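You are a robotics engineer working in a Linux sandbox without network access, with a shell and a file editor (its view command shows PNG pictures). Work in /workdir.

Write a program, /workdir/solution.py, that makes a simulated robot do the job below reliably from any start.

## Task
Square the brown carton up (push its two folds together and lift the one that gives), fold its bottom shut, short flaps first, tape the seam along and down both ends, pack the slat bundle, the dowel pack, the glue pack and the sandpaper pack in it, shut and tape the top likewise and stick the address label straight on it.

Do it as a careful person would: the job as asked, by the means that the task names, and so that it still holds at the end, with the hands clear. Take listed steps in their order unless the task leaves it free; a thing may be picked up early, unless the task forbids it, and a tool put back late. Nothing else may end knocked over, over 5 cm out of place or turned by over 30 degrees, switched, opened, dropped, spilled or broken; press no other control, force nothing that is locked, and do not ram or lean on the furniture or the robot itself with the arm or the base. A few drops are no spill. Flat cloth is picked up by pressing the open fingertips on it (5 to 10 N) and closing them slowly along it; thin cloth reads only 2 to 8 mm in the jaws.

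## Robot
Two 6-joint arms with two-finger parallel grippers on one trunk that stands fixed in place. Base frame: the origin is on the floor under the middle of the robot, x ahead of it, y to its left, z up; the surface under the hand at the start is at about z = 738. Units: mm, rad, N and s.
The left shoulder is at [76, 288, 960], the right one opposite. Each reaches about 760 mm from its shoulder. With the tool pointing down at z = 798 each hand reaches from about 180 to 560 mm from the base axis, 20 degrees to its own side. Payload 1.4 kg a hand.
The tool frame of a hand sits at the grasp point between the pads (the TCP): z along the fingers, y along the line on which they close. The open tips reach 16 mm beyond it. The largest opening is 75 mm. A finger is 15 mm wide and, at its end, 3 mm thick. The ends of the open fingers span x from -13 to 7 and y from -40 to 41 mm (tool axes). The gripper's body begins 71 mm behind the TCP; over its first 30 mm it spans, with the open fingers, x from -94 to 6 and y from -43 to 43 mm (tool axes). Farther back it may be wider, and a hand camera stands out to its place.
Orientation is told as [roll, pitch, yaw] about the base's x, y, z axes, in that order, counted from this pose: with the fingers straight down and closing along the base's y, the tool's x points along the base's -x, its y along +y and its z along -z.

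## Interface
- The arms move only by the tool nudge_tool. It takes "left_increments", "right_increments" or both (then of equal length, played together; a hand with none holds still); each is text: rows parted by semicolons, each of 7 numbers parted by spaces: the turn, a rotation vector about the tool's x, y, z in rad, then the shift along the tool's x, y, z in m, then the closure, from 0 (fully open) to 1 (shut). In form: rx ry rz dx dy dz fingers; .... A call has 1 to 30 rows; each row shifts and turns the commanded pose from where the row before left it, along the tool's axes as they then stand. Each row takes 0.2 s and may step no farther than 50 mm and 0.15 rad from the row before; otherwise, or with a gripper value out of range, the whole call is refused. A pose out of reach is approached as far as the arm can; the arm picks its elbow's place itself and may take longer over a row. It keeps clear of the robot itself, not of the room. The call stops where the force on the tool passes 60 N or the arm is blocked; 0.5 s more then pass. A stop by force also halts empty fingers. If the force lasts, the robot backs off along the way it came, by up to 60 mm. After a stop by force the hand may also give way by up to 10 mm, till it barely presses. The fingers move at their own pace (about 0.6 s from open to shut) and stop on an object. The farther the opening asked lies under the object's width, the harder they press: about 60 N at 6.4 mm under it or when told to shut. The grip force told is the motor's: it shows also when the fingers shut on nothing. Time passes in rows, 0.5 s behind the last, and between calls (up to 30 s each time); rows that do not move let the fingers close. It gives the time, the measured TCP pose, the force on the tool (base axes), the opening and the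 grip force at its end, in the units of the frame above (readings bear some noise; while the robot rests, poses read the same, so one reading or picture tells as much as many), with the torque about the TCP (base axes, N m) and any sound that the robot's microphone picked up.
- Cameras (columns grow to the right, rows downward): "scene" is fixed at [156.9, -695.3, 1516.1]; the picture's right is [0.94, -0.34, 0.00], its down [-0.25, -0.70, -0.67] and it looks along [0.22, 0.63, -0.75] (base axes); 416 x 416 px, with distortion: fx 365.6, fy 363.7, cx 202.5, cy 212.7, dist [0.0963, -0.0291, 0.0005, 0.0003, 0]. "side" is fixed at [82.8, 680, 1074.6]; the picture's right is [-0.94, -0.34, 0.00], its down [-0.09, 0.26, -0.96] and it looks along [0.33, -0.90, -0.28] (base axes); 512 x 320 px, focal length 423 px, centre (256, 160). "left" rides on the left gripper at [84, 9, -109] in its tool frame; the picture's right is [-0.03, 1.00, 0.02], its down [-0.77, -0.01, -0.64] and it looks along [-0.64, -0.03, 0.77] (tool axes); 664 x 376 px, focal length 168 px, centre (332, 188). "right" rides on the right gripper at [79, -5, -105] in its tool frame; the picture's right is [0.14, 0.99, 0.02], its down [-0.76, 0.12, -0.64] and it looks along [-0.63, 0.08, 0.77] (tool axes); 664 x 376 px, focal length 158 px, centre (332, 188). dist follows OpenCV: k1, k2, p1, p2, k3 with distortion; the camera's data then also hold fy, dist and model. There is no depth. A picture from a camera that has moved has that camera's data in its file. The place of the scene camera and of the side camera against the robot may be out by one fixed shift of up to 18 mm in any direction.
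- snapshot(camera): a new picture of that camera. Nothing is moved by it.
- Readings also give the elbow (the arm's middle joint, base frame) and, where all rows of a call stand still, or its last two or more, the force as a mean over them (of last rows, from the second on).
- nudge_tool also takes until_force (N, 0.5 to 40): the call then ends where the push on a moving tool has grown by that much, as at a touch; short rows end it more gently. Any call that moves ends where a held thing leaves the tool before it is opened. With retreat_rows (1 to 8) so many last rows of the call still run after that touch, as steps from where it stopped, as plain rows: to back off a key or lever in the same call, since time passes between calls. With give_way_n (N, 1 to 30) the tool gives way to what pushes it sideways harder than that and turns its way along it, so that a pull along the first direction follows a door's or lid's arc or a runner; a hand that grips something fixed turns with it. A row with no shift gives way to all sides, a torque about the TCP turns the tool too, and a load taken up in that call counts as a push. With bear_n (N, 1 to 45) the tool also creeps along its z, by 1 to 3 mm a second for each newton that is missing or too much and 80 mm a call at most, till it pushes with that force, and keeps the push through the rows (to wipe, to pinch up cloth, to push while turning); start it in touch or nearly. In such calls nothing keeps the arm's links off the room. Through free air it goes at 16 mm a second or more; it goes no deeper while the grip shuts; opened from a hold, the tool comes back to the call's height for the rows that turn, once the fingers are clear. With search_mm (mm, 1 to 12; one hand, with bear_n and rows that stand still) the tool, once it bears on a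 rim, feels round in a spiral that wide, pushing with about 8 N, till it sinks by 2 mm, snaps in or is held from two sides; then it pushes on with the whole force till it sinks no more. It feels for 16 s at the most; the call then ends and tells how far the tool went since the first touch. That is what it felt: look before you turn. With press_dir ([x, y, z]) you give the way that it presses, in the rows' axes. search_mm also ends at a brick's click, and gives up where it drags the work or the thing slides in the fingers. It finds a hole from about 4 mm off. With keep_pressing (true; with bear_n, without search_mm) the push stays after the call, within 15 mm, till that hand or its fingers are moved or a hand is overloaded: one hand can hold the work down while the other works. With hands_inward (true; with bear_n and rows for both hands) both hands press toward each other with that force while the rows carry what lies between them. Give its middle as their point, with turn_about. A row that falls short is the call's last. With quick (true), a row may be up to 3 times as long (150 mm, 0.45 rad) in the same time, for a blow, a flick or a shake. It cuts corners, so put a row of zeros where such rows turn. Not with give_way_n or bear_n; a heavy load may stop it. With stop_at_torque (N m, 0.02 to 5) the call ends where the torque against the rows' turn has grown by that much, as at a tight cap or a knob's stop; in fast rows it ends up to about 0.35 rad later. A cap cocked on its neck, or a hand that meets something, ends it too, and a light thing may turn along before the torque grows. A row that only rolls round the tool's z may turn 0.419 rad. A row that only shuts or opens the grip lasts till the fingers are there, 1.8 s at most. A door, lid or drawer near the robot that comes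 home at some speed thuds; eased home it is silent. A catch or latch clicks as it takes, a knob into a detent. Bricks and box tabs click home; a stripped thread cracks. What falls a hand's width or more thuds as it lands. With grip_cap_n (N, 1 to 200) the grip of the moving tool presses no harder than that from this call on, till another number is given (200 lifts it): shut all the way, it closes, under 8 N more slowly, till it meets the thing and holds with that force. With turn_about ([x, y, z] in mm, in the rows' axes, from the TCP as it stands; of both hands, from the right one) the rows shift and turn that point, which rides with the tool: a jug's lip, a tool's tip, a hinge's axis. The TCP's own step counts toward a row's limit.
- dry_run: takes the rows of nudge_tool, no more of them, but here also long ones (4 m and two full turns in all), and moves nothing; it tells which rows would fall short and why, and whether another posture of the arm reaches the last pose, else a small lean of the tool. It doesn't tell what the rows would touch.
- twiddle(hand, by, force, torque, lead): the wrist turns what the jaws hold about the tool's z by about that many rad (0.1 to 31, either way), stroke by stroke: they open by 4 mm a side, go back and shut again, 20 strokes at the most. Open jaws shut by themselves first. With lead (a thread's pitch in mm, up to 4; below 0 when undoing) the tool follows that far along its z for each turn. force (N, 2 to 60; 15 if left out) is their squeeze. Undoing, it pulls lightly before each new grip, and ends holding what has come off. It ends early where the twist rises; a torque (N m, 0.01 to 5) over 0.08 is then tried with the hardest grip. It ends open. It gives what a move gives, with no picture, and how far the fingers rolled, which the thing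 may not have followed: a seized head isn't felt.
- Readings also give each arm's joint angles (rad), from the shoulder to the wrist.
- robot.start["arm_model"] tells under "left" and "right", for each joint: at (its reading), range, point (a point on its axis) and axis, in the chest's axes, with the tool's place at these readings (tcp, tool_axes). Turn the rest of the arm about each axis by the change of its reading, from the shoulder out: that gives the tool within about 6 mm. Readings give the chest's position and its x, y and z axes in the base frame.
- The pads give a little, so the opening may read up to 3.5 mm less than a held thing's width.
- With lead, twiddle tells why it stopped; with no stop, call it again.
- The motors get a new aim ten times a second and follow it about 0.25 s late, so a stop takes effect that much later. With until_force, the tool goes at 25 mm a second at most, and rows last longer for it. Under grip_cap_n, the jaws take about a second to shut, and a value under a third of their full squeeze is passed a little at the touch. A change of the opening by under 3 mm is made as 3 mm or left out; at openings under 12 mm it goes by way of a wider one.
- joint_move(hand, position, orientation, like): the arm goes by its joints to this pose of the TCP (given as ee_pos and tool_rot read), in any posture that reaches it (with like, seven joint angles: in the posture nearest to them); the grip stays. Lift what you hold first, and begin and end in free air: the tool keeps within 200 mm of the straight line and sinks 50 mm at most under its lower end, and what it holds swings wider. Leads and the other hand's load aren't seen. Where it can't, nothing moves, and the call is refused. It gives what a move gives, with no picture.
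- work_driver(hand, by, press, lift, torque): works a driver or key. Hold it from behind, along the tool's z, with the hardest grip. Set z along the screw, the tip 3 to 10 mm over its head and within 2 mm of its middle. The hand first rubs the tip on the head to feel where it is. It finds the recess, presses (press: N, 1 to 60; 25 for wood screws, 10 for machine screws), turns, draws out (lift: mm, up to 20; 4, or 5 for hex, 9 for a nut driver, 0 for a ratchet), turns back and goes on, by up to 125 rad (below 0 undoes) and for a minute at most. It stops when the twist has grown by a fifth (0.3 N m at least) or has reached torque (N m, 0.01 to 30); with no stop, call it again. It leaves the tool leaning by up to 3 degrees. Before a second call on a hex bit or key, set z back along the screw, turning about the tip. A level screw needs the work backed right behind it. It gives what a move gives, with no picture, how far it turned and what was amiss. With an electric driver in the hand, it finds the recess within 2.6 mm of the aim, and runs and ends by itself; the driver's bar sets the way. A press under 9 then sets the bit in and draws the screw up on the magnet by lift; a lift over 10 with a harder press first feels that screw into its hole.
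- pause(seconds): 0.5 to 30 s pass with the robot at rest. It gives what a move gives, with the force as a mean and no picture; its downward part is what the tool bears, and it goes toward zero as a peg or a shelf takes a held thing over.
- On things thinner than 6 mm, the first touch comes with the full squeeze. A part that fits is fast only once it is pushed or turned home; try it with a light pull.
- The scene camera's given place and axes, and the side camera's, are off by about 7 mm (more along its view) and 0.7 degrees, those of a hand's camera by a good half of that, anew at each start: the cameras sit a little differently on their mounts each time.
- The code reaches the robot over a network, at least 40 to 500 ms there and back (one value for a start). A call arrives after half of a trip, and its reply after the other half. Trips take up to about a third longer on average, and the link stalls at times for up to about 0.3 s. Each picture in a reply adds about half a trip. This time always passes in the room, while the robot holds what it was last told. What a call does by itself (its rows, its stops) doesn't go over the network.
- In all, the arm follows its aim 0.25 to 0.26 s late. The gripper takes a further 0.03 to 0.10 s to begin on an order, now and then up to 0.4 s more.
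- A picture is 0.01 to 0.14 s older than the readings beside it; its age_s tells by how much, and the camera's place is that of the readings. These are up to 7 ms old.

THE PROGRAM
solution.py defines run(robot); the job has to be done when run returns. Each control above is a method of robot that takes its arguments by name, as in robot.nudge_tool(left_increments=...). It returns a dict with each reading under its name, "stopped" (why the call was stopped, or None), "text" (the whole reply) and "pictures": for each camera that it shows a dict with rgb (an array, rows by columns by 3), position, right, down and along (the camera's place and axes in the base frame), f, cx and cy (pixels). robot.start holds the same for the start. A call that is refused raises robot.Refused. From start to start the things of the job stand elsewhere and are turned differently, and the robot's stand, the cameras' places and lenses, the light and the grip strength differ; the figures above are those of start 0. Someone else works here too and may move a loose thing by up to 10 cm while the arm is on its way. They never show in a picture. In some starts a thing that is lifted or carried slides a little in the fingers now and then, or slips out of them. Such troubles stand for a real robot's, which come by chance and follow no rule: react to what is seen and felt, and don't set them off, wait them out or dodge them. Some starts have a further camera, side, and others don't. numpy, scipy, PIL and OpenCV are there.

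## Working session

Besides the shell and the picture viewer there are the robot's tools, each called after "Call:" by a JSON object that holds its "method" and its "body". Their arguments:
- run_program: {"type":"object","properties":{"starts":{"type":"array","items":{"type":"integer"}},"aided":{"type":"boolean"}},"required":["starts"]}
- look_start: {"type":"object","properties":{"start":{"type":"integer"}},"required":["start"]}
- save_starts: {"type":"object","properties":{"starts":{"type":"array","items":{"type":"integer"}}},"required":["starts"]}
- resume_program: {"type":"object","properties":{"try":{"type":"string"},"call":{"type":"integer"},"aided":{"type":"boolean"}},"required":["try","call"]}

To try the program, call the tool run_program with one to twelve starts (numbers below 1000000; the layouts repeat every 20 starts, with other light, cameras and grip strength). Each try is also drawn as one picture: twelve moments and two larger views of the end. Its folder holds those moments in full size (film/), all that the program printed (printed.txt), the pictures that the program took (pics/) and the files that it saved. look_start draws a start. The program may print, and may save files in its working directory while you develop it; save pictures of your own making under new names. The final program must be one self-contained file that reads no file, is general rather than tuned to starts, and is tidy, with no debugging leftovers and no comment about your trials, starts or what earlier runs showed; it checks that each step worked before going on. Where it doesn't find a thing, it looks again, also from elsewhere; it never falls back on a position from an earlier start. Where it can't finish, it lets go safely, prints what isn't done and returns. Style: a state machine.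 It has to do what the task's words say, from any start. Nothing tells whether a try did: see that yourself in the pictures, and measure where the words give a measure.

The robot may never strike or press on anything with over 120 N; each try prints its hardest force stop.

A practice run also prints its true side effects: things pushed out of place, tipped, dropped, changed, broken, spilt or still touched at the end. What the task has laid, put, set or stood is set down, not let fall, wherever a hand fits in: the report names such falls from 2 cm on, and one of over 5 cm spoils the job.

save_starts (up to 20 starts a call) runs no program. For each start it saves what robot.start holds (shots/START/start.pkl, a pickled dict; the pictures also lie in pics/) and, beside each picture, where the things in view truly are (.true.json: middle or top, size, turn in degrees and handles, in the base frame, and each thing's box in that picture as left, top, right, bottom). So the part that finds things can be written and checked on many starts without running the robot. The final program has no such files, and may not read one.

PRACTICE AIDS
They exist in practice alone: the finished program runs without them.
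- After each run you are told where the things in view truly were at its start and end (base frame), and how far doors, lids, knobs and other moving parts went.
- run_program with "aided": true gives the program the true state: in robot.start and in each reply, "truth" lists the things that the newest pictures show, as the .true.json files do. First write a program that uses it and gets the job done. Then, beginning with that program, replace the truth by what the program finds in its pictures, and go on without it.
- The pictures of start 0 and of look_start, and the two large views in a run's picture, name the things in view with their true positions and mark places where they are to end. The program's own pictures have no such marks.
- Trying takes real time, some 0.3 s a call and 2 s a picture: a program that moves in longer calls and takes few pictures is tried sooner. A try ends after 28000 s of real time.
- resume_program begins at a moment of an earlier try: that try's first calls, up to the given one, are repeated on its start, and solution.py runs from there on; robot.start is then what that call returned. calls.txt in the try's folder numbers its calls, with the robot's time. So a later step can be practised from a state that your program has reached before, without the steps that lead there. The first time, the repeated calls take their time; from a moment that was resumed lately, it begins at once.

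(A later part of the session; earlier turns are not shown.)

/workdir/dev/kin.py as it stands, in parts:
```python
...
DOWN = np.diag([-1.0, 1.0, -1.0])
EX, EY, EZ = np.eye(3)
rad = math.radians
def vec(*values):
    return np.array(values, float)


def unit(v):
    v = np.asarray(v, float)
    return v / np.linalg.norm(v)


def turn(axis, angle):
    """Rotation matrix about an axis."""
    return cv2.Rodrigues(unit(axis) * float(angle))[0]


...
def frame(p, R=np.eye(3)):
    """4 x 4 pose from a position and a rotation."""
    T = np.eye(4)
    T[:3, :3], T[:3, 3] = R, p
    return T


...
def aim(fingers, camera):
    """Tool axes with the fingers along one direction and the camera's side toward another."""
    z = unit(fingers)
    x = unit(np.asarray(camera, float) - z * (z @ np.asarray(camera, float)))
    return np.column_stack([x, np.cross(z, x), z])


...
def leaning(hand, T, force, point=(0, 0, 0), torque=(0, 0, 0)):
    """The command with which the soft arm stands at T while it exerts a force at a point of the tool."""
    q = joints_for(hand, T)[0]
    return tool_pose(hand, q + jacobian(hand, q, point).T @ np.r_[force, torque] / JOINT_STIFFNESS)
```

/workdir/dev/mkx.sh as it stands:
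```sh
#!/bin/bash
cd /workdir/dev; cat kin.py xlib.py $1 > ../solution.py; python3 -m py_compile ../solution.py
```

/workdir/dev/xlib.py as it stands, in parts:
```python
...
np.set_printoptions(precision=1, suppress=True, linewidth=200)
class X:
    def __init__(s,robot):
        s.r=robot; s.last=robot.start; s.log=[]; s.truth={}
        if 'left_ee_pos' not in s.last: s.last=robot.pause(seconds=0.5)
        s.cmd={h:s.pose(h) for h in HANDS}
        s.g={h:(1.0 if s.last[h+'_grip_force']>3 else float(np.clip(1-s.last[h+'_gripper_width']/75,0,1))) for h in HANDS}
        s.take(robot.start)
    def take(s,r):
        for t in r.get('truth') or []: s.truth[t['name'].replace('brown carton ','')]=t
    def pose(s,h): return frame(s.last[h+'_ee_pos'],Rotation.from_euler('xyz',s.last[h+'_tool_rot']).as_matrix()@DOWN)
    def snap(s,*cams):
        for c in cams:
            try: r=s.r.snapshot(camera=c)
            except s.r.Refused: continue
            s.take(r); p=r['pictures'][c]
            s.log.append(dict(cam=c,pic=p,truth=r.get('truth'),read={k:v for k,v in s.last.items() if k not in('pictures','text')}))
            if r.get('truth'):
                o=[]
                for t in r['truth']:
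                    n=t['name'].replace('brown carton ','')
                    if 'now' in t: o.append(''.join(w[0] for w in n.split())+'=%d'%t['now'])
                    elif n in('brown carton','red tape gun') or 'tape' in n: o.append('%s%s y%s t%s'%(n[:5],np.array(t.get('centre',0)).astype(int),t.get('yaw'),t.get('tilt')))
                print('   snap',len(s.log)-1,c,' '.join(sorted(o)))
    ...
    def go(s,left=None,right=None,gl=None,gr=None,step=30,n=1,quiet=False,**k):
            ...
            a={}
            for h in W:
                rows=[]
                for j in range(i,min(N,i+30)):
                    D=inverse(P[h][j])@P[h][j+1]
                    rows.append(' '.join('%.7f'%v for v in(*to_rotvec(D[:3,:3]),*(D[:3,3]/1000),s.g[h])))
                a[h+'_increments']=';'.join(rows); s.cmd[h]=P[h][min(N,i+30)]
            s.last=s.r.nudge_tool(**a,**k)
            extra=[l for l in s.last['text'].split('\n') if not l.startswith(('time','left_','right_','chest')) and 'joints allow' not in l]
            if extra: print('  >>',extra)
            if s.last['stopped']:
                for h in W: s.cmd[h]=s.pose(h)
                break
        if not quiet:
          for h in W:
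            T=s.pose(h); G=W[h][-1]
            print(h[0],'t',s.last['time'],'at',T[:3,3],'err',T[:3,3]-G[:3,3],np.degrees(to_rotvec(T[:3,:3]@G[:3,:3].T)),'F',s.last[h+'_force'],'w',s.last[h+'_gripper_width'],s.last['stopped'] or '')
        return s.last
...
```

View /workdir/pics/z.png

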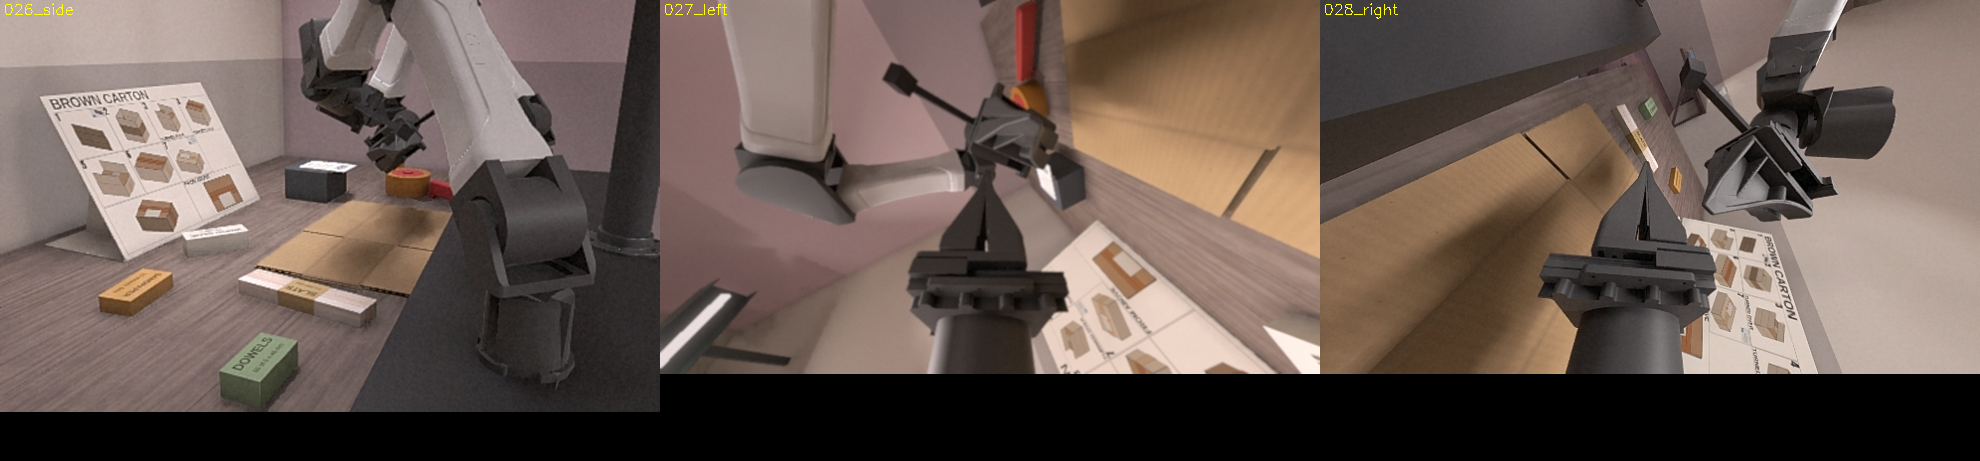

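```bash
cd /workdir; grep -v snap runs/005_start0/printed.txt | sed -n 5,16p
cat > dev/x1.py <<'E'
def main(x):
    c=x.truth['brown carton']; yaw=rad(c['yaw']+90); C=frame([*c['centre'][:2],c['foot_top_z'][0]],turn(EZ,yaw))
    P=lambda p,a=0: C@frame(p,turn(EX,rad(a))@DOWN)@frame([3,0,-16])
    x.go(P([0,-10,100]),P([155,-200,100]),gl=1,gr=1)
    x.go(P([0,-10,10]),P([155,-200,3]))
    tip=(-3,0,14)
    x.go(leaning('left',P([0,-10,10]),[2,0,-12],tip),leaning('right',P([141,-200,3]),[-6,0,0],tip),step=5)
    for a in (10,20,30,45,60,75,90,105,120,135):
        t=rad(a); r=78
        p=vec(50.5+r*math.cos(t)+6,-200,14+r*math.sin(t))
        x.go(None,leaning('right',P(p),[-5 if a<40 else 0,0,1 if a<40 else 0],tip),step=5); x.snap('scene')
    x.snap('side')
    for a in (120,105,90,75,60,45,30):
        t=rad(a); r=78
        p=vec(50.5+r*math.cos(t)+6,-200,14+r*math.sin(t))
        x.go(None,P(p),step=5); x.snap('scene')
    x.go(None,P([170,-200,50])); x.snap('scene','side')
E
dev/mkx.sh x1.py
```

```text
l t 6.1 at [333.7  -9.6 759.1] err [-4.3 32.  -4.9] [6.1 1.7 0.2] F [0.3, 5.3, 1.0] w 0.0 
r t 6.1 at [ 299.6 -425.7  755. ] err [  6.6 -29.5  -4.7] [-6.2 -2.3  1.2] F [-0.4, -6.6, 2.7] w 0.0 
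l t 8.1 at [333.9  -9.8 759.3] err [-5.6 44.1 -9.4] [9.1 2.  0.5] F [2.3, 5.9, 1.6] w 0.0 
r t 8.1 at [ 299.6 -424.3  775.7] err [  8.6 -36.8 -11.1] [-8.5 -3.   1.9] F [-1.6, -6.4, -0.8] w 0.0 
l t 10.2 at [333.9 -11.7 759.9] err [ -8.6  78.6 -26.1] [16.9  3.2  1.7] F [2.2, 11.7, 1.7] w 0.0 
r t 10.2 at [ 300.3 -422.2  777.6] err [ 17.2 -62.  -19.4] [-14.9  -5.5   3.5] F [-0.8, -14.0, -0.1] w 0.0 
l t 12.5 at [333.9 -13.5 760.4] err [ -8.6 111.1 -47.1] [24.6  4.   3.3] F [3.4, 17.2, 1.1] w 0.0 
r t 12.5 at [ 299.1 -420.5  777.8] err [ 22.9 -85.5 -32. ] [-21.   -8.3   5.9] F [-1.6, -18.9, 0.0] w 0.0 
l t 14.5 at [333.6 -14.8 760.5] err [ -6.5 136.4 -67.6] [31.   4.3  5. ] F [1.4, 23.3, 2.5] w 0.0 
r t 14.5 at [ 297.4 -418.1  778.3] err [  26.  -102.3  -43.8] [-25.9 -10.7   7.9] F [-1.3, -23.8, 0.8] w 0.0 
l t 16.5 at [333.9 -16.5 761.3] err [ -1.6 159.1 -89.5] [37.2  4.6  7.2] F [3.1, 27.4, 3.1] w 0.0 
r t 16.5 at [ 297.3 -416.6  778.8] err [  29.6 -118.5  -56.9] [-30.5 -13.4  10.6] F [-2.9, -27.9, 0.9] w 0.0 
```

Call:
{"method": "run_program", "body": {"starts": [0], "aided": true}}

```text
start 0: the program ran to its end; ended at 39 s after 41 calls; force stops 0; side effects: carton left is still touched; picture: runs/006_start0/film.png
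truly, at the start (base frame, mm): brown carton middle [326.0, -129.0, 740.0], turned -94.0 degrees; slat bundle middle [342.0, 55.0, 750.0], turned -11.0 degrees; brown carton inside top [281.0, -125.0, 827.0], turned -94.0 degrees; dowel pack middle [316.0, 240.0, 754.0], turned -93.0 degrees; glue pack middle [571.0, -87.0, 755.0], turned 47.0 degrees; sandpaper pack middle [569.0, 123.0, 750.0], turned 93.0 degrees; address label middle [509.0, -488.0, 814.0], turned -94.0 degrees; brown carton back wall middle [313.0, -298.0, 750.0], turned to 178.0 degrees (shut 90.0, open 0.0); brown carton back top flap middle [407.0, -305.0, 750.0], turned to 0.0 degrees (shut 90.0, open 0.0); brown carton right wall middle [310.0, -333.0, 743.0], turned to 2.0 degrees (shut 90.0, open 0.0); brown carton right top flap middle [400.0, -340.0, 743.0], turned to -0.0 degrees (shut 90.0, open 0.0); brown carton back bottom flap middle [219.0, -291.0, 750.0], turned to 0.0 degrees (shut 90.0, open 0.0); brown carton left wall middle [328.0, -94.0, 747.0], turned to 2.0 degrees (shut 90.0, open 0.0); brown carton right bottom flap middle [221.0, -326.0, 743.0], turned to -0.0 degrees (shut 90.0, open 0.0); brown carton front top flap middle [419.0, -136.0, 740.0], turned to 0.0 degrees (shut 90.0, open 0.0); brown carton left bottom flap middle [239.0, -87.0, 747.0], turned to 0.0 degrees (shut 90.0, open 0.0)
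truly, at the end (base frame, mm): brown carton middle [316.0, -126.0, 740.0], turned -101.0 degrees; slat bundle middle [342.0, 55.0, 750.0], turned -11.0 degrees; brown carton inside top [272.0, -118.0, 827.0], turned -101.0 degrees; dowel pack middle [316.0, 240.0, 754.0], turned -93.0 degrees; glue pack middle [571.0, -87.0, 755.0], turned 47.0 degrees; sandpaper pack middle [569.0, 123.0, 750.0], turned 93.0 degrees; address label middle [509.0, -488.0, 814.0], turned -94.0 degrees; brown carton left wall middle [323.0, -91.0, 747.0], turned to 2.0 degrees (shut 90.0, open 0.0); brown carton left top flap middle [411.0, -108.0, 747.0], turned to 0.0 degrees (shut 90.0, open 0.0); brown carton left bottom flap middle [234.0, -75.0, 747.0], turned to 0.0 degrees (shut 90.0, open 0.0); brown carton front top flap middle [408.0, -143.0, 740.0], turned to 0.0 degrees (shut 90.0, open 0.0); brown carton front bottom flap middle [224.0, -109.0, 740.0], turned to 0.0 degrees (shut 90.0, open 0.0); brown carton back top flap middle [377.0, -310.0, 751.0], turned to -0.8 degrees (shut 90.0, open 0.0); brown carton right top flap middle [367.0, -344.0, 743.0], turned to -0.1 degrees (shut 90.0, open 0.0); label feeder middle [535.0, -490.0, 776.0], turned -94.0 degrees; brown carton back wall middle [285.0, -293.0, 750.0], turned to 178.0 degrees (shut 90.0, open 0.0)
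truly, parts that move: brown carton back wall turns from 90 (shut) to 0 (open) degrees: 178 at the start, 178 to 178 on the way, 178 at the end; brown carton back top flap turns from 90 (shut) to 0 (open) degrees: 0 at the start, -0.8 to 0.4 on the way, -0.8 at the end; brown carton right wall turns from 90 (shut) to 0 (open) degrees: 2 at the start, 2 to 2 on the way, 2 at the end; brown carton right top flap turns from 90 (shut) to 0 (open) degrees: -0 at the start, -0.1 to -0 on the way, -0.1 at the end; brown carton back bottom flap turns from 90 (shut) to 0 (open) degrees: 0 at the start, 0 to 0 on the way, 0 at the end; brown carton left wall turns from 90 (shut) to 0 (open) degrees: 2 at the start, 2 to 2 on the way, 2 at the end; brown carton right bottom flap turns from 90 (shut) to 0 (open) degrees: -0 at the start, -0 to -0 on the way, -0 at the end; brown carton front top flap turns from 90 (shut) to 0 (open) degrees: 0 at the start, 0 to 0 on the way, 0 at the end
n[ 316 -126  740] y-100.0 t0 btf=0 bw=178 fbf=0 ftf=0 lbf=0 ltf=0 lw=2 rtf=0 rw=2
r t 20.7 at [ 345.8 -330.1  843.5] err [0.5 0.7 0.2] [-0.1  0.4 -0.2] F [0.0, -0.5, 0.8] w 0.0 
   snap 7 scene brown[ 316 -126  740] y-101.0 t0 btf=0 bw=178 fbf=0 ftf=0 lbf=0 ltf=0 lw=2 rtf=0 rw=2
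r t 22.5 at [ 326.5 -328.9  835.9] err [-0.   0.6  0.4] [-0.1  0.4 -0.2] F [1.0, -0.9, 0.2] w 0.0 
   snap 8 scene brown[ 316 -126  740] y-101.0 t0 btf=0 bw=178 fbf=0 ftf=0 lbf=0 ltf=0 lw=2 rtf=0 rw=2
r t 24.3 at [ 310.9 -327.1  822.7] err [ 0.5  1.3 -0.5] [-0.1  0.3 -0. ] F [0.1, 0.4, 0.0] w 0.0 
   snap 9 scene brown[ 316 -126  740] y-101.0 t0 btf=0 bw=178 fbf=0 ftf=0 lbf=0 ltf=0 lw=2 rtf=0 rw=2
   snap 10 side brown[ 316 -126  740] y-101.0 t0 btf=0 bw=178 fbf=0 ftf=0 lbf=0 ltf=0 lw=2 rtf=0 rw=2
r t 26.2 at [ 325.8 -329.3  835.7] err [-0.7  0.2  0.2] [-0.1 -0.2 -0.1] F [-0.8, -0.2, 0.2] w 0.0 
   snap 11 scene brown[ 316 -126  740] y-101.0 t0 btf=0 bw=178 fbf=0 ftf=0 lbf=0 ltf=0 lw=2 rtf=0 rw=2
r t 28.0 at [ 345.  -330.4  844.7] err [-0.3  0.4  1.4] [-0.1 -0.2 -0. ] F [-1.0, -0.3, -0.2] w 0.0 
   snap 12 scene brown[ 316 -126  740] y-101.0 t0 btf=0 bw=178 fbf=0 ftf=0 lbf=0 ltf=0 lw=2 rtf=0 rw=2
r t 29.8 at [ 365.3 -333.1  846.8] err [-0.1 -0.9  0.8] [-0.1 -0.2 -0.2] F [0.2, -0.4, -0.7] w 0.0 
   snap 13 scene brown[ 316 -126  740] y-101.0 t0 btf=0 bw=178 fbf=0 ftf=0 lbf=0 ltf=0 lw=2 rtf=0 rw=2
r t 31.6 at [ 385.2 -335.   845. ] err [-0.4 -1.3  1.7] [-0.1 -0.3 -0.2] F [-2.4, 0.2, -0.7] w 0.0 
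   snap 14 scene brown[ 316 -126  740] y-101.0 t0 btf=0 bw=178 fbf=0 ftf=0 lbf=0 ltf=0 lw=2 rtf=0 rw=2
r t 33.4 at [ 403.7 -336.5  836.5] err [-0.6 -1.5  1. ] [-0.1 -0.1 -0.1] F [-2.4, -0.1, 0.9] w 0.0 
   snap 15 scene brown[ 316 -126  740] y-101.0 t0 btf=0 bw=178 fbf=0 ftf=0 lbf=0 ltf=0 lw=2 rtf=0 rw=2
r t 35.2 at [ 418.4 -337.6  824.9] err [-2.  -1.5  1.7] [-0.1  0.1 -0.1] F [-1.9, -0.9, 0.4] w 0.0 
   snap 16 scene brown[ 316 -126  740] y-101.0 t0 btf=0 bw=178 fbf=0 ftf=0 lbf=0 ltf=0 lw=2 rtf=0 rw=2
r t 37.0 at [ 431.4 -338.1  809.3] err [-1.4 -1.1  2.3] [-0.1  0.2 -0.1] F [-1.2, 0.0, 0.1] w 0.0 
   snap 17 scene brown[ 316 -126  740] y-101.0 t0 btf=0 bw=178 fbf=0 ftf=0 lbf=0 ltf=0 lw=2 rtf=0 rw=2
r t 38.2 at [ 477.9 -341.3  806.4] err [-0.7 -1.1  2.4] [-0.1 -0.3 -0.1] F [-1.2, -0.6, -0.4] w 0.0 
   snap 18 scene brown[ 316 -126  740] y-101.0 t0 btf=0 bw=178 fbf=0 ftf=0 lbf=0 ltf=0 lw=2 rtf=0
   snap 19 side brown[ 316 -126  740] y-101.0 t0 btf=0 bw=178 fbf=0 ftf=0 lbf=0 ltf=0 lw=2 rtf=0
```

```bash
cd /workdir; sed -n 5,27p runs/006_start0/printed.txt | cut -c1-110; python3 dev/sheet.py - 3 660 side left right
```

```text
  !! reach left -0.31 [0.96, 1.32, 0.24, 1.58, 1.57, 0.89] 0 5
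l t 3.6 at [ 324.5 -113.6  783.3] err [ 2.2 25.2 19.3] [-1.  -0.6  0.8] F [0.7, -1.1, 0.4] w 0.0 
r t 3.6 at [ 467.1 -339.7  761.9] err [ 3.4 -0.6  4.9] [ 0.1 -0.5  0.2] F [0.0, 0.3, -0.8] w 0.0 
  !! reach left -0.07 [0.96, 1.49, 0.24, 1.42, 1.57, 0.89] 0 14
l t 6.9 at [ 322.  -105.   766.1] err [-7.8 15.  46.9] [-3.2  1.5  0.3] F [-1.1, -0.6, 10.2] w 0.0 
r t 6.9 at [ 429.3 -341.7  755.9] err [29.3 -5.5 -1.6] [-1.5 -6.6  0.3] F [2.9, -1.7, 0.0] w 0.0 
r t 8.7 at [ 406.  -339.9  780.2] err [ 3.8 -3.8 -3.7] [-1.  -0.9  0.1] F [-0.4, 0.7, -0.4] w 0.0 
   snap 0 scene brown[ 316 -126  740] y-100.0 t0 btf=0 bw=178 fbf=0 ftf=0 lbf=0 ltf=0 lw=2 rtf=0 rw=2
r t 10.1 at [ 399.1 -338.6  794.7] err [-0.1 -2.7 -2.6] [-0.7  0.1 -0. ] F [0.9, 0.7, -0.6] w 0.0 
   snap 1 scene brown[ 316 -126  740] y-100.0 t0 btf=0 bw=178 fbf=0 ftf=0 lbf=0 ltf=0 lw=2 rtf=0 rw=2
r t 11.5 at [ 394.1 -337.7  808.5] err [ 0.3 -2.2 -1.4] [-0.6  0.1  0. ] F [2.3, -0.3, -0.1] w 0.0 
   snap 2 scene brown[ 316 -126  740] y-100.0 t0 btf=0 bw=178 fbf=0 ftf=0 lbf=0 ltf=0 lw=2 rtf=0 rw=2
r t 13.5 at [ 420.  -336.5  822.2] err [-0.4 -0.4 -1. ] [-0.2  0.4 -0.1] F [1.1, -0.4, -0.1] w 0.0 
   snap 3 scene brown[ 316 -126  740] y-100.0 t0 btf=0 bw=178 fbf=0 ftf=0 lbf=0 ltf=0 lw=2 rtf=0 rw=2
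r t 15.3 at [ 405.2 -335.4  834.5] err [ 0.9 -0.4 -1. ] [-0.1  0.2 -0.1] F [0.2, 0.3, 0.4] w 0.0 
   snap 4 scene brown[ 316 -126  740] y-100.0 t0 btf=0 bw=178 fbf=0 ftf=0 lbf=0 ltf=0 lw=2 rtf=0 rw=2
r t 17.1 at [ 385.1 -333.9  842.2] err [-0.5 -0.2 -1.1] [-0.1  0.4 -0.2] F [1.0, -0.5, 0.5] w 0.0 
   snap 5 scene brown[ 316 -126  740] y-100.0 t0 btf=0 bw=178 fbf=0 ftf=0 lbf=0 ltf=0 lw=2 rtf=0 rw=2
r t 18.9 at [ 365.2 -332.4  845.8] err [-0.2 -0.2 -0.2] [-0.1  0.5 -0.3] F [1.2, -0.7, -0.9] w 0.0 
   snap 6 scene brown[ 316 -126  740] y-100.0 t0 btf=0 bw=178 fbf=0 ftf=0 lbf=0 ltf=0 lw=2 rtf=0 rw=2
r t 20.7 at [ 345.8 -330.1  843.5] err [0.5 0.7 0.2] [-0.1  0.4 -0.2] F [0.0, -0.5, 0.8] w 0.0 
   snap 7 scene brown[ 316 -126  740] y-101.0 t0 btf=0 bw=178 fbf=0 ftf=0 lbf=0 ltf=0 lw=2 rtf=0 rw=2
r t 22.5 at [ 326.5 -328.9  835.9] err [-0.   0.6  0.4] [-0.1  0.4 -0.2] F [1.0, -0.9, 0.2] w 0.0 
/workdir/runs/006_start0 2
```

```bash
cd /workdir; python3 - <<'E'
s=open('dev/xlib.py').read()
s=s.replace("class X:","_out=open('out.txt','w')\ndef print(*a):\n    _out.write(' '.join(map(str,a))+'\\n'); _out.flush()\nclass X:")
s=s.replace("if not l.startswith(('time',","if not l.startswith(('stops so','time',")
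s=s.replace("if 'now' in t: o.append(''.join(w[0] for w in n.split())+'=%d'%t['now'])","if 'now' in t:\n                        if abs(t['now'])>=1.5: o.append(''.join(w[0] for w in n.split())+'=%d'%round(t['now']))")
s=s.replace("elif n in('brown carton','red tape gun') or 'tape' in n:","elif n=='brown carton' or n in SHOW or ('tape' in n and 'gun' not in n):")
s=s.replace("class X:","SHOW=[]\nclass X:")
open('dev/xlib.py','w').write(s)
E
cat > dev/o.sh <<'E'
#!/bin/bash
d=$(ls -dt /workdir/runs/*/ | head -1); echo $d; cut -c1-170 $d/out.txt
E
chmod +x dev/o.sh
cat > dev/x1.py <<'E'
def main(x):
    c=x.truth['brown carton']; yaw=rad(c['yaw']+90); C=frame([*c['centre'][:2],c['foot_top_z'][0]],turn(EZ,yaw))
    P=lambda p,a=0: C@frame(p,turn(EX,rad(a))@DOWN)@frame([3,0,-16])
    x.go(P([0,140,100],-50),P([0,-310,100],50),gl=1,gr=1)
    x.go(P([0,140,1],-50),P([0,-310,7],50))
    x.go(P([0,124,1],-50),P([0,-294,7],50))
    x.snap('left','right')
    tip=(-3,0,16)
    def both(F,z,y=-292):
        d=C[:3,:3]@unit([0,122-y,-z])
        r=x.go(leaning('left',P([0,122,1],-50),-F*d,tip),leaning('right',P([0,y,z],50),F*d,tip),step=6); x.snap('scene')
        return x.truth['back wall']['now']<172 or x.truth['left wall']['now']>8 or r['stopped']
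    both(5,7); both(7,30)
    for F in (10,14,18,23,28,33):
        if both(F,30): break
    x.snap('side','left','right')
E
dev/mkx.sh x1.py
```

```text
(no output)
```

Call:
{"method": "run_program", "body": {"starts": [5], "aided": true}}

```text
start 5: the program ran to its end; ended at 17 s after 24 calls; force stops 0; side effects: none; picture: runs/007_start5/film.png
truly, at the start (base frame, mm): brown carton middle [253.0, 16.0, 743.0], turned -90.0 degrees; slat bundle middle [331.0, 262.0, 752.0], turned -170.0 degrees; brown carton inside top [208.0, 16.0, 829.0], turned -90.0 degrees; dowel pack middle [310.0, 343.0, 756.0], turned -34.0 degrees; glue pack middle [477.0, 31.0, 757.0], turned 16.0 degrees; sandpaper pack middle [522.0, 357.0, 752.0], turned -97.0 degrees; address label middle [512.0, -216.0, 816.0], turned -84.0 degrees; brown carton back wall middle [253.0, -154.0, 752.0], turned to 178.0 degrees (shut 90.0, open 0.0); brown carton back top flap middle [347.0, -154.0, 752.0], turned to 0.0 degrees (shut 90.0, open 0.0); brown carton left wall middle [252.0, 51.0, 749.0], turned to 2.0 degrees (shut 90.0, open 0.0); brown carton front top flap middle [346.0, 16.0, 743.0], turned to 0.0 degrees (shut 90.0, open 0.0); brown carton back bottom flap middle [160.0, -154.0, 752.0], turned to 0.0 degrees (shut 90.0, open 0.0); brown carton left top flap middle [342.0, 51.0, 749.0], turned to 0.0 degrees (shut 90.0, open 0.0); brown carton front bottom flap middle [159.0, 15.0, 743.0], turned to 0.0 degrees (shut 90.0, open 0.0); brown carton left bottom flap middle [162.0, 51.0, 749.0], turned to 0.0 degrees (shut 90.0, open 0.0); label feeder middle [538.0, -213.0, 778.0], turned -84.0 degrees
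truly, at the end (base frame, mm): brown carton middle [253.0, 16.0, 743.0], turned -90.0 degrees; slat bundle middle [331.0, 262.0, 752.0], turned -170.0 degrees; brown carton inside top [208.0, 16.0, 829.0], turned -90.0 degrees; dowel pack middle [310.0, 343.0, 756.0], turned -34.0 degrees; glue pack middle [477.0, 31.0, 757.0], turned 16.0 degrees; sandpaper pack middle [522.0, 357.0, 752.0], turned -97.0 degrees; address label middle [512.0, -216.0, 816.0], turned -84.0 degrees; brown carton left wall middle [252.0, 51.0, 749.0], turned to 2.0 degrees (shut 90.0, open 0.0); brown carton left bottom flap middle [162.0, 51.0, 749.0], turned to 0.0 degrees (shut 90.0, open 0.0); brown carton right wall middle [254.0, -189.0, 746.0], turned to 2.0 degrees (shut 90.0, open 0.0); brown carton back wall middle [253.0, -154.0, 752.0], turned to 178.0 degrees (shut 90.0, open 0.0); brown carton left top flap middle [342.0, 51.0, 749.0], turned to 0.0 degrees (shut 90.0, open 0.0); brown carton front bottom flap middle [159.0, 15.0, 743.0], turned to 0.0 degrees (shut 90.0, open 0.0); brown carton right bottom flap middle [164.0, -190.0, 746.0], turned to -0.0 degrees (shut 90.0, open 0.0); brown carton back bottom flap middle [160.0, -154.0, 752.0], turned to 0.0 degrees (shut 90.0, open 0.0); brown carton front top flap middle [346.0, 16.0, 743.0], turned to 0.0 degrees (shut 90.0, open 0.0)
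truly, parts that move: brown carton back wall turns from 90 (shut) to 0 (open) degrees: 178 at the start, 178 to 178 on the way, 178 at the end; brown carton back top flap turns from 90 (shut) to 0 (open) degrees: 0 at the start, 0 to 0 on the way, 0 at the end; brown carton left wall turns from 90 (shut) to 0 (open) degrees: 2 at the start, 2 to 2 on the way, 2 at the end; brown carton front top flap turns from 90 (shut) to 0 (open) degrees: 0 at the start, 0 to 0 on the way, 0 at the end; brown carton back bottom flap turns from 90 (shut) to 0 (open) degrees: 0 at the start, 0 to 0 on the way, 0 at the end; brown carton left top flap turns from 90 (shut) to 0 (open) degrees: 0 at the start, 0 to 0 on the way, 0 at the end; brown carton front bottom flap turns from 90 (shut) to 0 (open) degrees: 0 at the start, 0 to 0 on the way, 0 at the end; brown carton left bottom flap turns from 90 (shut) to 0 (open) degrees: 0 at the start, 0 to 0 on the way, 0 at the end
```

```bash
cd /workdir; dev/o.sh; python3 dev/sheet.py - 3 660 side left right
```

```text
/workdir/runs/007_start5/
l t 2.6 at [251.3 167.9 854.1] err [ 1.3 -0.4  2.8] [0.3 0.1 0.1] F [1.0, 0.3, 0.1] w 0.0 
r t 2.6 at [ 249.1 -306.5  851.5] err [-0.9 -0.2  0.2] [-0.8 -0.4  0.3] F [-0.1, 0.6, 1.4] w 0.0 
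  >> ["left hand out of reach, approached as far as the arm can: row 3 (row 3: the arm would meet the robot's body; short by 25.0 mm and 0.0 rad)", "right hand out of rea
l t 3.8 at [251.  167.6 804.8] err [ 1.  -0.7 52.5] [ 0.3 -0.1  0.1] F [-0.7, -0.5, 0.6] w 0.0 
r t 3.8 at [ 250.8 -306.8  805.5] err [ 0.8 -0.5 47.2] [-0.6 -0.4  0.2] F [0.6, -0.1, 0.3] w 0.0 
l t 4.6 at [251.  151.4 803.8] err [ 1.  -0.9 51.5] [-0.   0.1  0.1] F [0.3, 0.6, 0.4] w 0.0 
r t 4.6 at [ 248.4 -290.5  804.3] err [-1.6 -0.2 46. ] [0.  0.4 0.3] F [0.3, -0.6, -0.6] w 0.0 
   snap 0 left brown[253  16 743] y-90.0 t0 bw=178 lw=2
   snap 1 right brown[253  16 743] y-90.0 t0 bw=178 lw=2 rw=2
l t 6.4 at [249.1 140.9 810.6] err [-0.5 -0.9 50.1] [0.4 0.3 0.3] F [-1.2, 0.3, 0.0] w 0.0 
r t 6.4 at [ 245.5 -276.6  814.1] err [ 1.  -1.9 45.8] [-0.5 -0.3  0.1] F [-0.2, 0.5, 0.3] w 0.0 
   snap 2 scene brown[253  16 743] y-90.0 t0 bw=178 lw=2 rw=2
l t 8.2 at [249.2 138.3 814.1] err [-0.2  0.2 49.3] [ 0.4 -0.1  0.1] F [-0.2, 0.4, -0.4] w 0.0 
r t 8.2 at [ 242.4 -270.1  840.2] err [-0.9  0.4 46.1] [-0.2  0.3  0.3] F [0.1, -0.2, 0.3] w 0.0 
   snap 3 scene brown[253  16 743] y-90.0 t0 bw=178 lw=2 rw=2
l t 9.4 at [248.8 133.3 819.9] err [-0.1  0.1 49.4] [0.4 0.2 0. ] F [0.0, 0.5, -0.1] w 0.0 
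r t 9.4 at [ 242.  -264.5  845.8] err [ 1.2 -1.1 45.9] [-0.5 -0.4  0.4] F [-0.1, -0.1, 0.4] w 0.0 
   snap 4 scene brown[253  16 743] y-90.0 t0 bw=178 lw=2 rw=2
l t 10.8 at [248.1 126.8 826.6] err [ 0.1 -0.2 48.5] [ 0.5 -0.1  0.3] F [0.2, -1.2, -1.0] w 0.0 
r t 10.8 at [ 237.6 -255.   854.1] err [-0.1 -0.6 46.3] [-0.3 -0.3  0. ] F [-1.0, 1.1, -0.1] w 0.0 
   snap 5 scene brown[253  16 743] y-90.0 t0 bw=178 lw=2 rw=2
l t 12.2 at [246.8 121.4 835.5] err [-0.1  0.1 49.5] [ 0.5 -0.1  0.1] F [-0.7, 1.1, -0.7] w 0.0 
r t 12.2 at [ 235.7 -246.5  861.9] err [ 0.6 -0.5 45.8] [-0.5 -0.4  0.2] F [0.6, -0.2, -0.6] w 0.0 
   snap 6 scene brown[253  16 743] y-90.0 t0 bw=178 lw=2 rw=2
l t 13.6 at [244.7 114.8 845.2] err [-0.5  0.1 49.1] [0.5 0.3 0.2] F [-0.5, -0.6, 0.4] w 0.0 
r t 13.6 at [ 232.9 -237.1  871.7] err [ 0.4 -0.8 45.1] [-0.5 -0.7  0.2] F [-0.6, -0.6, 0.5] w 0.0 
   snap 7 scene brown[253  16 743] y-90.0 t0 bw=178 lw=2 rw=2
l t 14.9 at [242.9 109.1 856.3] err [-0.3  0.2 49.8] [0.2 0.2 0.2] F [-0.7, 0.4, -0.7] w 0.0 
r t 14.9 at [ 231.6 -228.   882.7] err [ 1.  -0.6 45.5] [-0.4 -0.5  0.1] F [-0.1, -0.1, -0.5] w 0.0 
   snap 8 scene brown[253  16 743] y-90.0 t0 bw=178 lw=2 rw=2
l t 16.4 at [241.1 104.1 865.8] err [ 0.2  0.4 48.8] [0.4 0.1 0.4] F [0.2, 0.7, -0.9] w 0.0 
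r t 16.4 at [ 230.2 -219.2  894. ] err [ 0.7  0.2 46.1] [-0.4 -0.3  0.2] F [0.0, -1.4, -0.7] w 0.0 
   snap 9 scene brown[253  16 743] y-90.0 t0 bw=178 lw=2 rw=2
   snap 10 side brown[253  16 743] y-90.0 t0 bw=178 lw=2 rw=2
   snap 11 left brown[253  16 743] y-90.0 t0 bw=178 lw=2 rw=2
   snap 12 right brown[253  16 743] y-90.0 t0 bw=178 lw=2 rw=2
/workdir/runs/007_start5 5
```

View /workdir/pics/z.png

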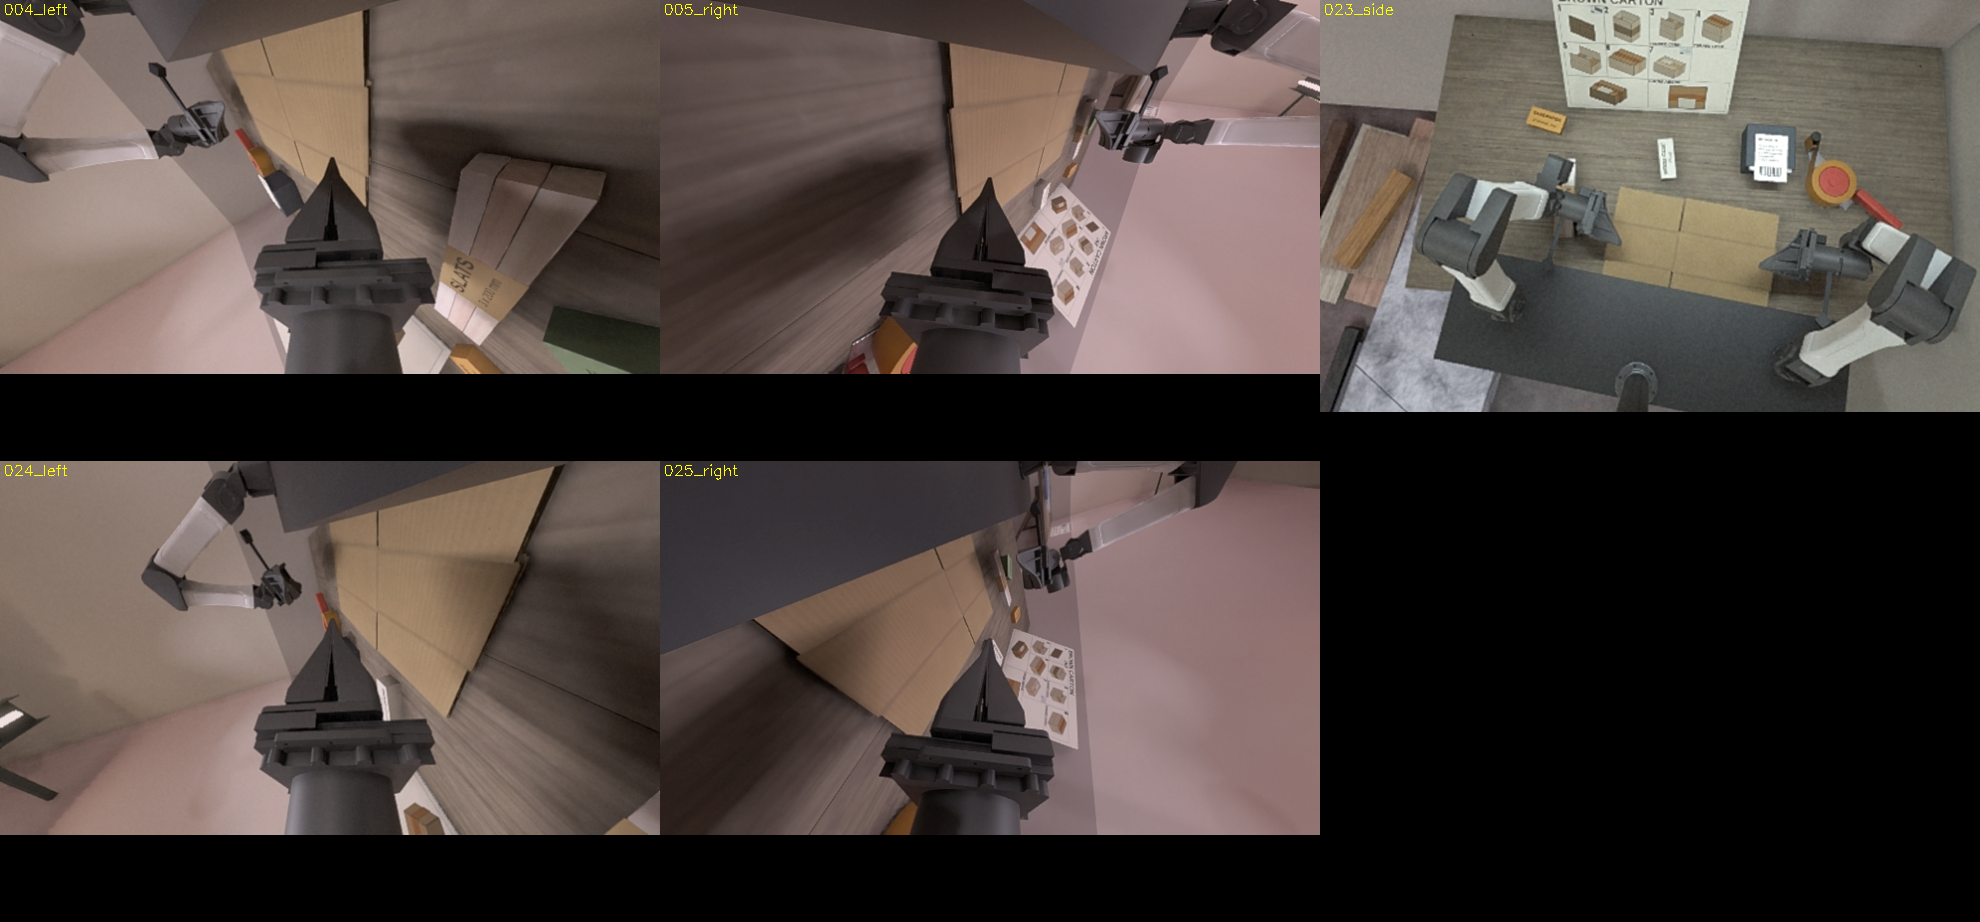

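```bash
cd /workdir; python3 - <<'E'
s=open('dev/xlib.py').read()
s=s.replace("if s.last['stopped']:","if s.last['stopped'] or 'out of reach' in s.last['text']:")
open('dev/xlib.py','w').write(s)
E
cat > dev/x1.py <<'E'
def main(x):
    def CF():
        c=x.truth['brown carton']; return frame([*c['centre'][:2],c['foot_top_z'][0]],turn(EZ,rad(c['yaw']+90)))
    C=CF()
    P=lambda p,a=0: C@frame(p,turn(EX,rad(a))@DOWN)@frame([3,0,-16])
    tip=(-3,0,16)
    # finger close-ups
    L=frame([400,25,950],aim([0.3,-1,-0.3],[-1,0,0])); 
    x.go(L,frame([345,-45,990],aim([0.3,1,-0.3],[-1,0,0]))); x.snap('left','right')
    x.go(L,frame([330,-20,990],aim([0.6,0.8,-0.3],[0,0,1])),gl=1,gr=1); x.snap('left','right')
    x.go(P([20,80,100]),P([20,-250,100]),gl=1,gr=1)
    x.go(P([20,80,12]),P([20,-250,14]))
    for dx in (20,80):
        x.go(leaning('left',P([dx,80,9]),[0,0,-3],tip),leaning('right',P([dx,-250,14]),[0,0,-3],tip),step=10)
    x.go(P([80,80,60]),P([80,-250,60])); x.snap('side'); C=CF()
    x.go(P([0,140,100],-50),P([0,-310,100],50),gl=1,gr=1)
    x.go(P([0,140,1],-50),P([0,-310,7],50))
    x.go(P([0,124,1],-50),P([0,-294,7],50))
    x.snap('left','right')
    def both(F,z,y=-292):
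        d=C[:3,:3]@unit([0,122-y,-z])
        r=x.go(leaning('left',P([0,122,1],-50),-F*d,tip),leaning('right',P([0,y,z],50),F*d,tip),step=6); x.snap('side')
        return x.truth['back wall']['now']<172 or x.truth['left wall']['now']>8 or r['stopped']
    both(5,7); both(7,30)
    for F in (10,14,18,23,28,33):
        if both(F,30): break
    x.snap('scene','left','right')
E
dev/mkx.sh x1.py
```

```text
(no output)
```

Call:
{"method": "run_program", "body": {"starts": [5], "aided": true}}

```text
start 5: the program ran to its end; ended at 31 s after 36 calls; force stops 0; side effects: none; picture: runs/008_start5/film.png
truly, at the start (base frame, mm): brown carton middle [253.0, 16.0, 743.0], turned -90.0 degrees; slat bundle middle [331.0, 262.0, 752.0], turned -170.0 degrees; brown carton inside top [208.0, 16.0, 829.0], turned -90.0 degrees; dowel pack middle [310.0, 343.0, 756.0], turned -34.0 degrees; glue pack middle [477.0, 31.0, 757.0], turned 16.0 degrees; sandpaper pack middle [522.0, 357.0, 752.0], turned -97.0 degrees; address label middle [512.0, -216.0, 816.0], turned -84.0 degrees; brown carton back wall middle [253.0, -154.0, 752.0], turned to 178.0 degrees (shut 90.0, open 0.0); brown carton back top flap middle [347.0, -154.0, 752.0], turned to 0.0 degrees (shut 90.0, open 0.0); brown carton left wall middle [252.0, 51.0, 749.0], turned to 2.0 degrees (shut 90.0, open 0.0); brown carton front top flap middle [346.0, 16.0, 743.0], turned to 0.0 degrees (shut 90.0, open 0.0); brown carton back bottom flap middle [160.0, -154.0, 752.0], turned to 0.0 degrees (shut 90.0, open 0.0); brown carton left top flap middle [342.0, 51.0, 749.0], turned to 0.0 degrees (shut 90.0, open 0.0); brown carton front bottom flap middle [159.0, 15.0, 743.0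], turned to 0.0 degrees (shut 90.0, open 0.0); brown carton left bottom flap middle [162.0, 51.0, 749.0], turned to 0.0 degrees (shut 90.0, open 0.0); label feeder middle [538.0, -213.0, 778.0], turned -84.0 degrees
truly, at the end (base frame, mm): brown carton middle [289.0, 18.0, 743.0], turned -93.0 degrees; slat bundle middle [331.0, 262.0, 752.0], turned -170.0 degrees; brown carton inside top [245.0, 21.0, 829.0], turned -93.0 degrees; dowel pack middle [310.0, 343.0, 756.0], turned -34.0 degrees; glue pack middle [481.0, 31.0, 757.0], turned 16.0 degrees; sandpaper pack middle [522.0, 357.0, 752.0], turned -97.0 degrees; address label middle [512.0, -216.0, 816.0], turned -84.0 degrees; brown carton left wall middle [291.0, 54.0, 749.0], turned to 2.0 degrees (shut 90.0, open 0.0); brown carton left bottom flap middle [201.0, 58.0, 749.0], turned to 0.0 degrees (shut 90.0, open 0.0); brown carton right wall middle [279.0, -187.0, 746.0], turned to 2.0 degrees (shut 90.0, open 0.0); brown carton back wall middle [281.0, -151.0, 752.0], turned to 178.0 degrees (shut 90.0, open 0.0); brown carton front bottom flap middle [196.0, 23.0, 743.0], turned to 0.0 degrees (shut 90.0, open 0.0); brown carton right bottom flap middle [189.0, -182.0, 746.0], turned to -0.0 degrees (shut 90.0, open 0.0); brown carton left top flap middle [381.0, 49.0, 749.0], turned to 0.0 degrees (shut 90.0, open 0.0); brown carton back bottom flap middle [187.0, -146.0, 752.0], turned to 0.0 degrees (shut 90.0, open 0.0); brown carton right top flap middle [369.0, -191.0, 746.0], turned to -0.0 degrees (shut 90.0, open 0.0)
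truly, parts that move: brown carton back wall turns from 90 (shut) to 0 (open) degrees: 178 at the start, 178 to 178 on the way, 178 at the end; brown carton back top flap turns from 90 (shut) to 0 (open) degrees: 0 at the start, 0 to 0 on the way, 0 at the end; brown carton left wall turns from 90 (shut) to 0 (open) degrees: 2 at the start, 2 to 2 on the way, 2 at the end; brown carton front top flap turns from 90 (shut) to 0 (open) degrees: 0 at the start, 0 to 0 on the way, 0 at the end; brown carton back bottom flap turns from 90 (shut) to 0 (open) degrees: 0 at the start, 0 to 0 on the way, 0 at the end; brown carton left top flap turns from 90 (shut) to 0 (open) degrees: 0 at the start, 0 to 0 on the way, 0 at the end; brown carton front bottom flap turns from 90 (shut) to 0 (open) degrees: 0 at the start, 0 to 0 on the way, 0 at the end; brown carton left bottom flap turns from 90 (shut) to 0 (open) degrees: 0 at the start, 0 to 0 on the way, 0 at the end
```

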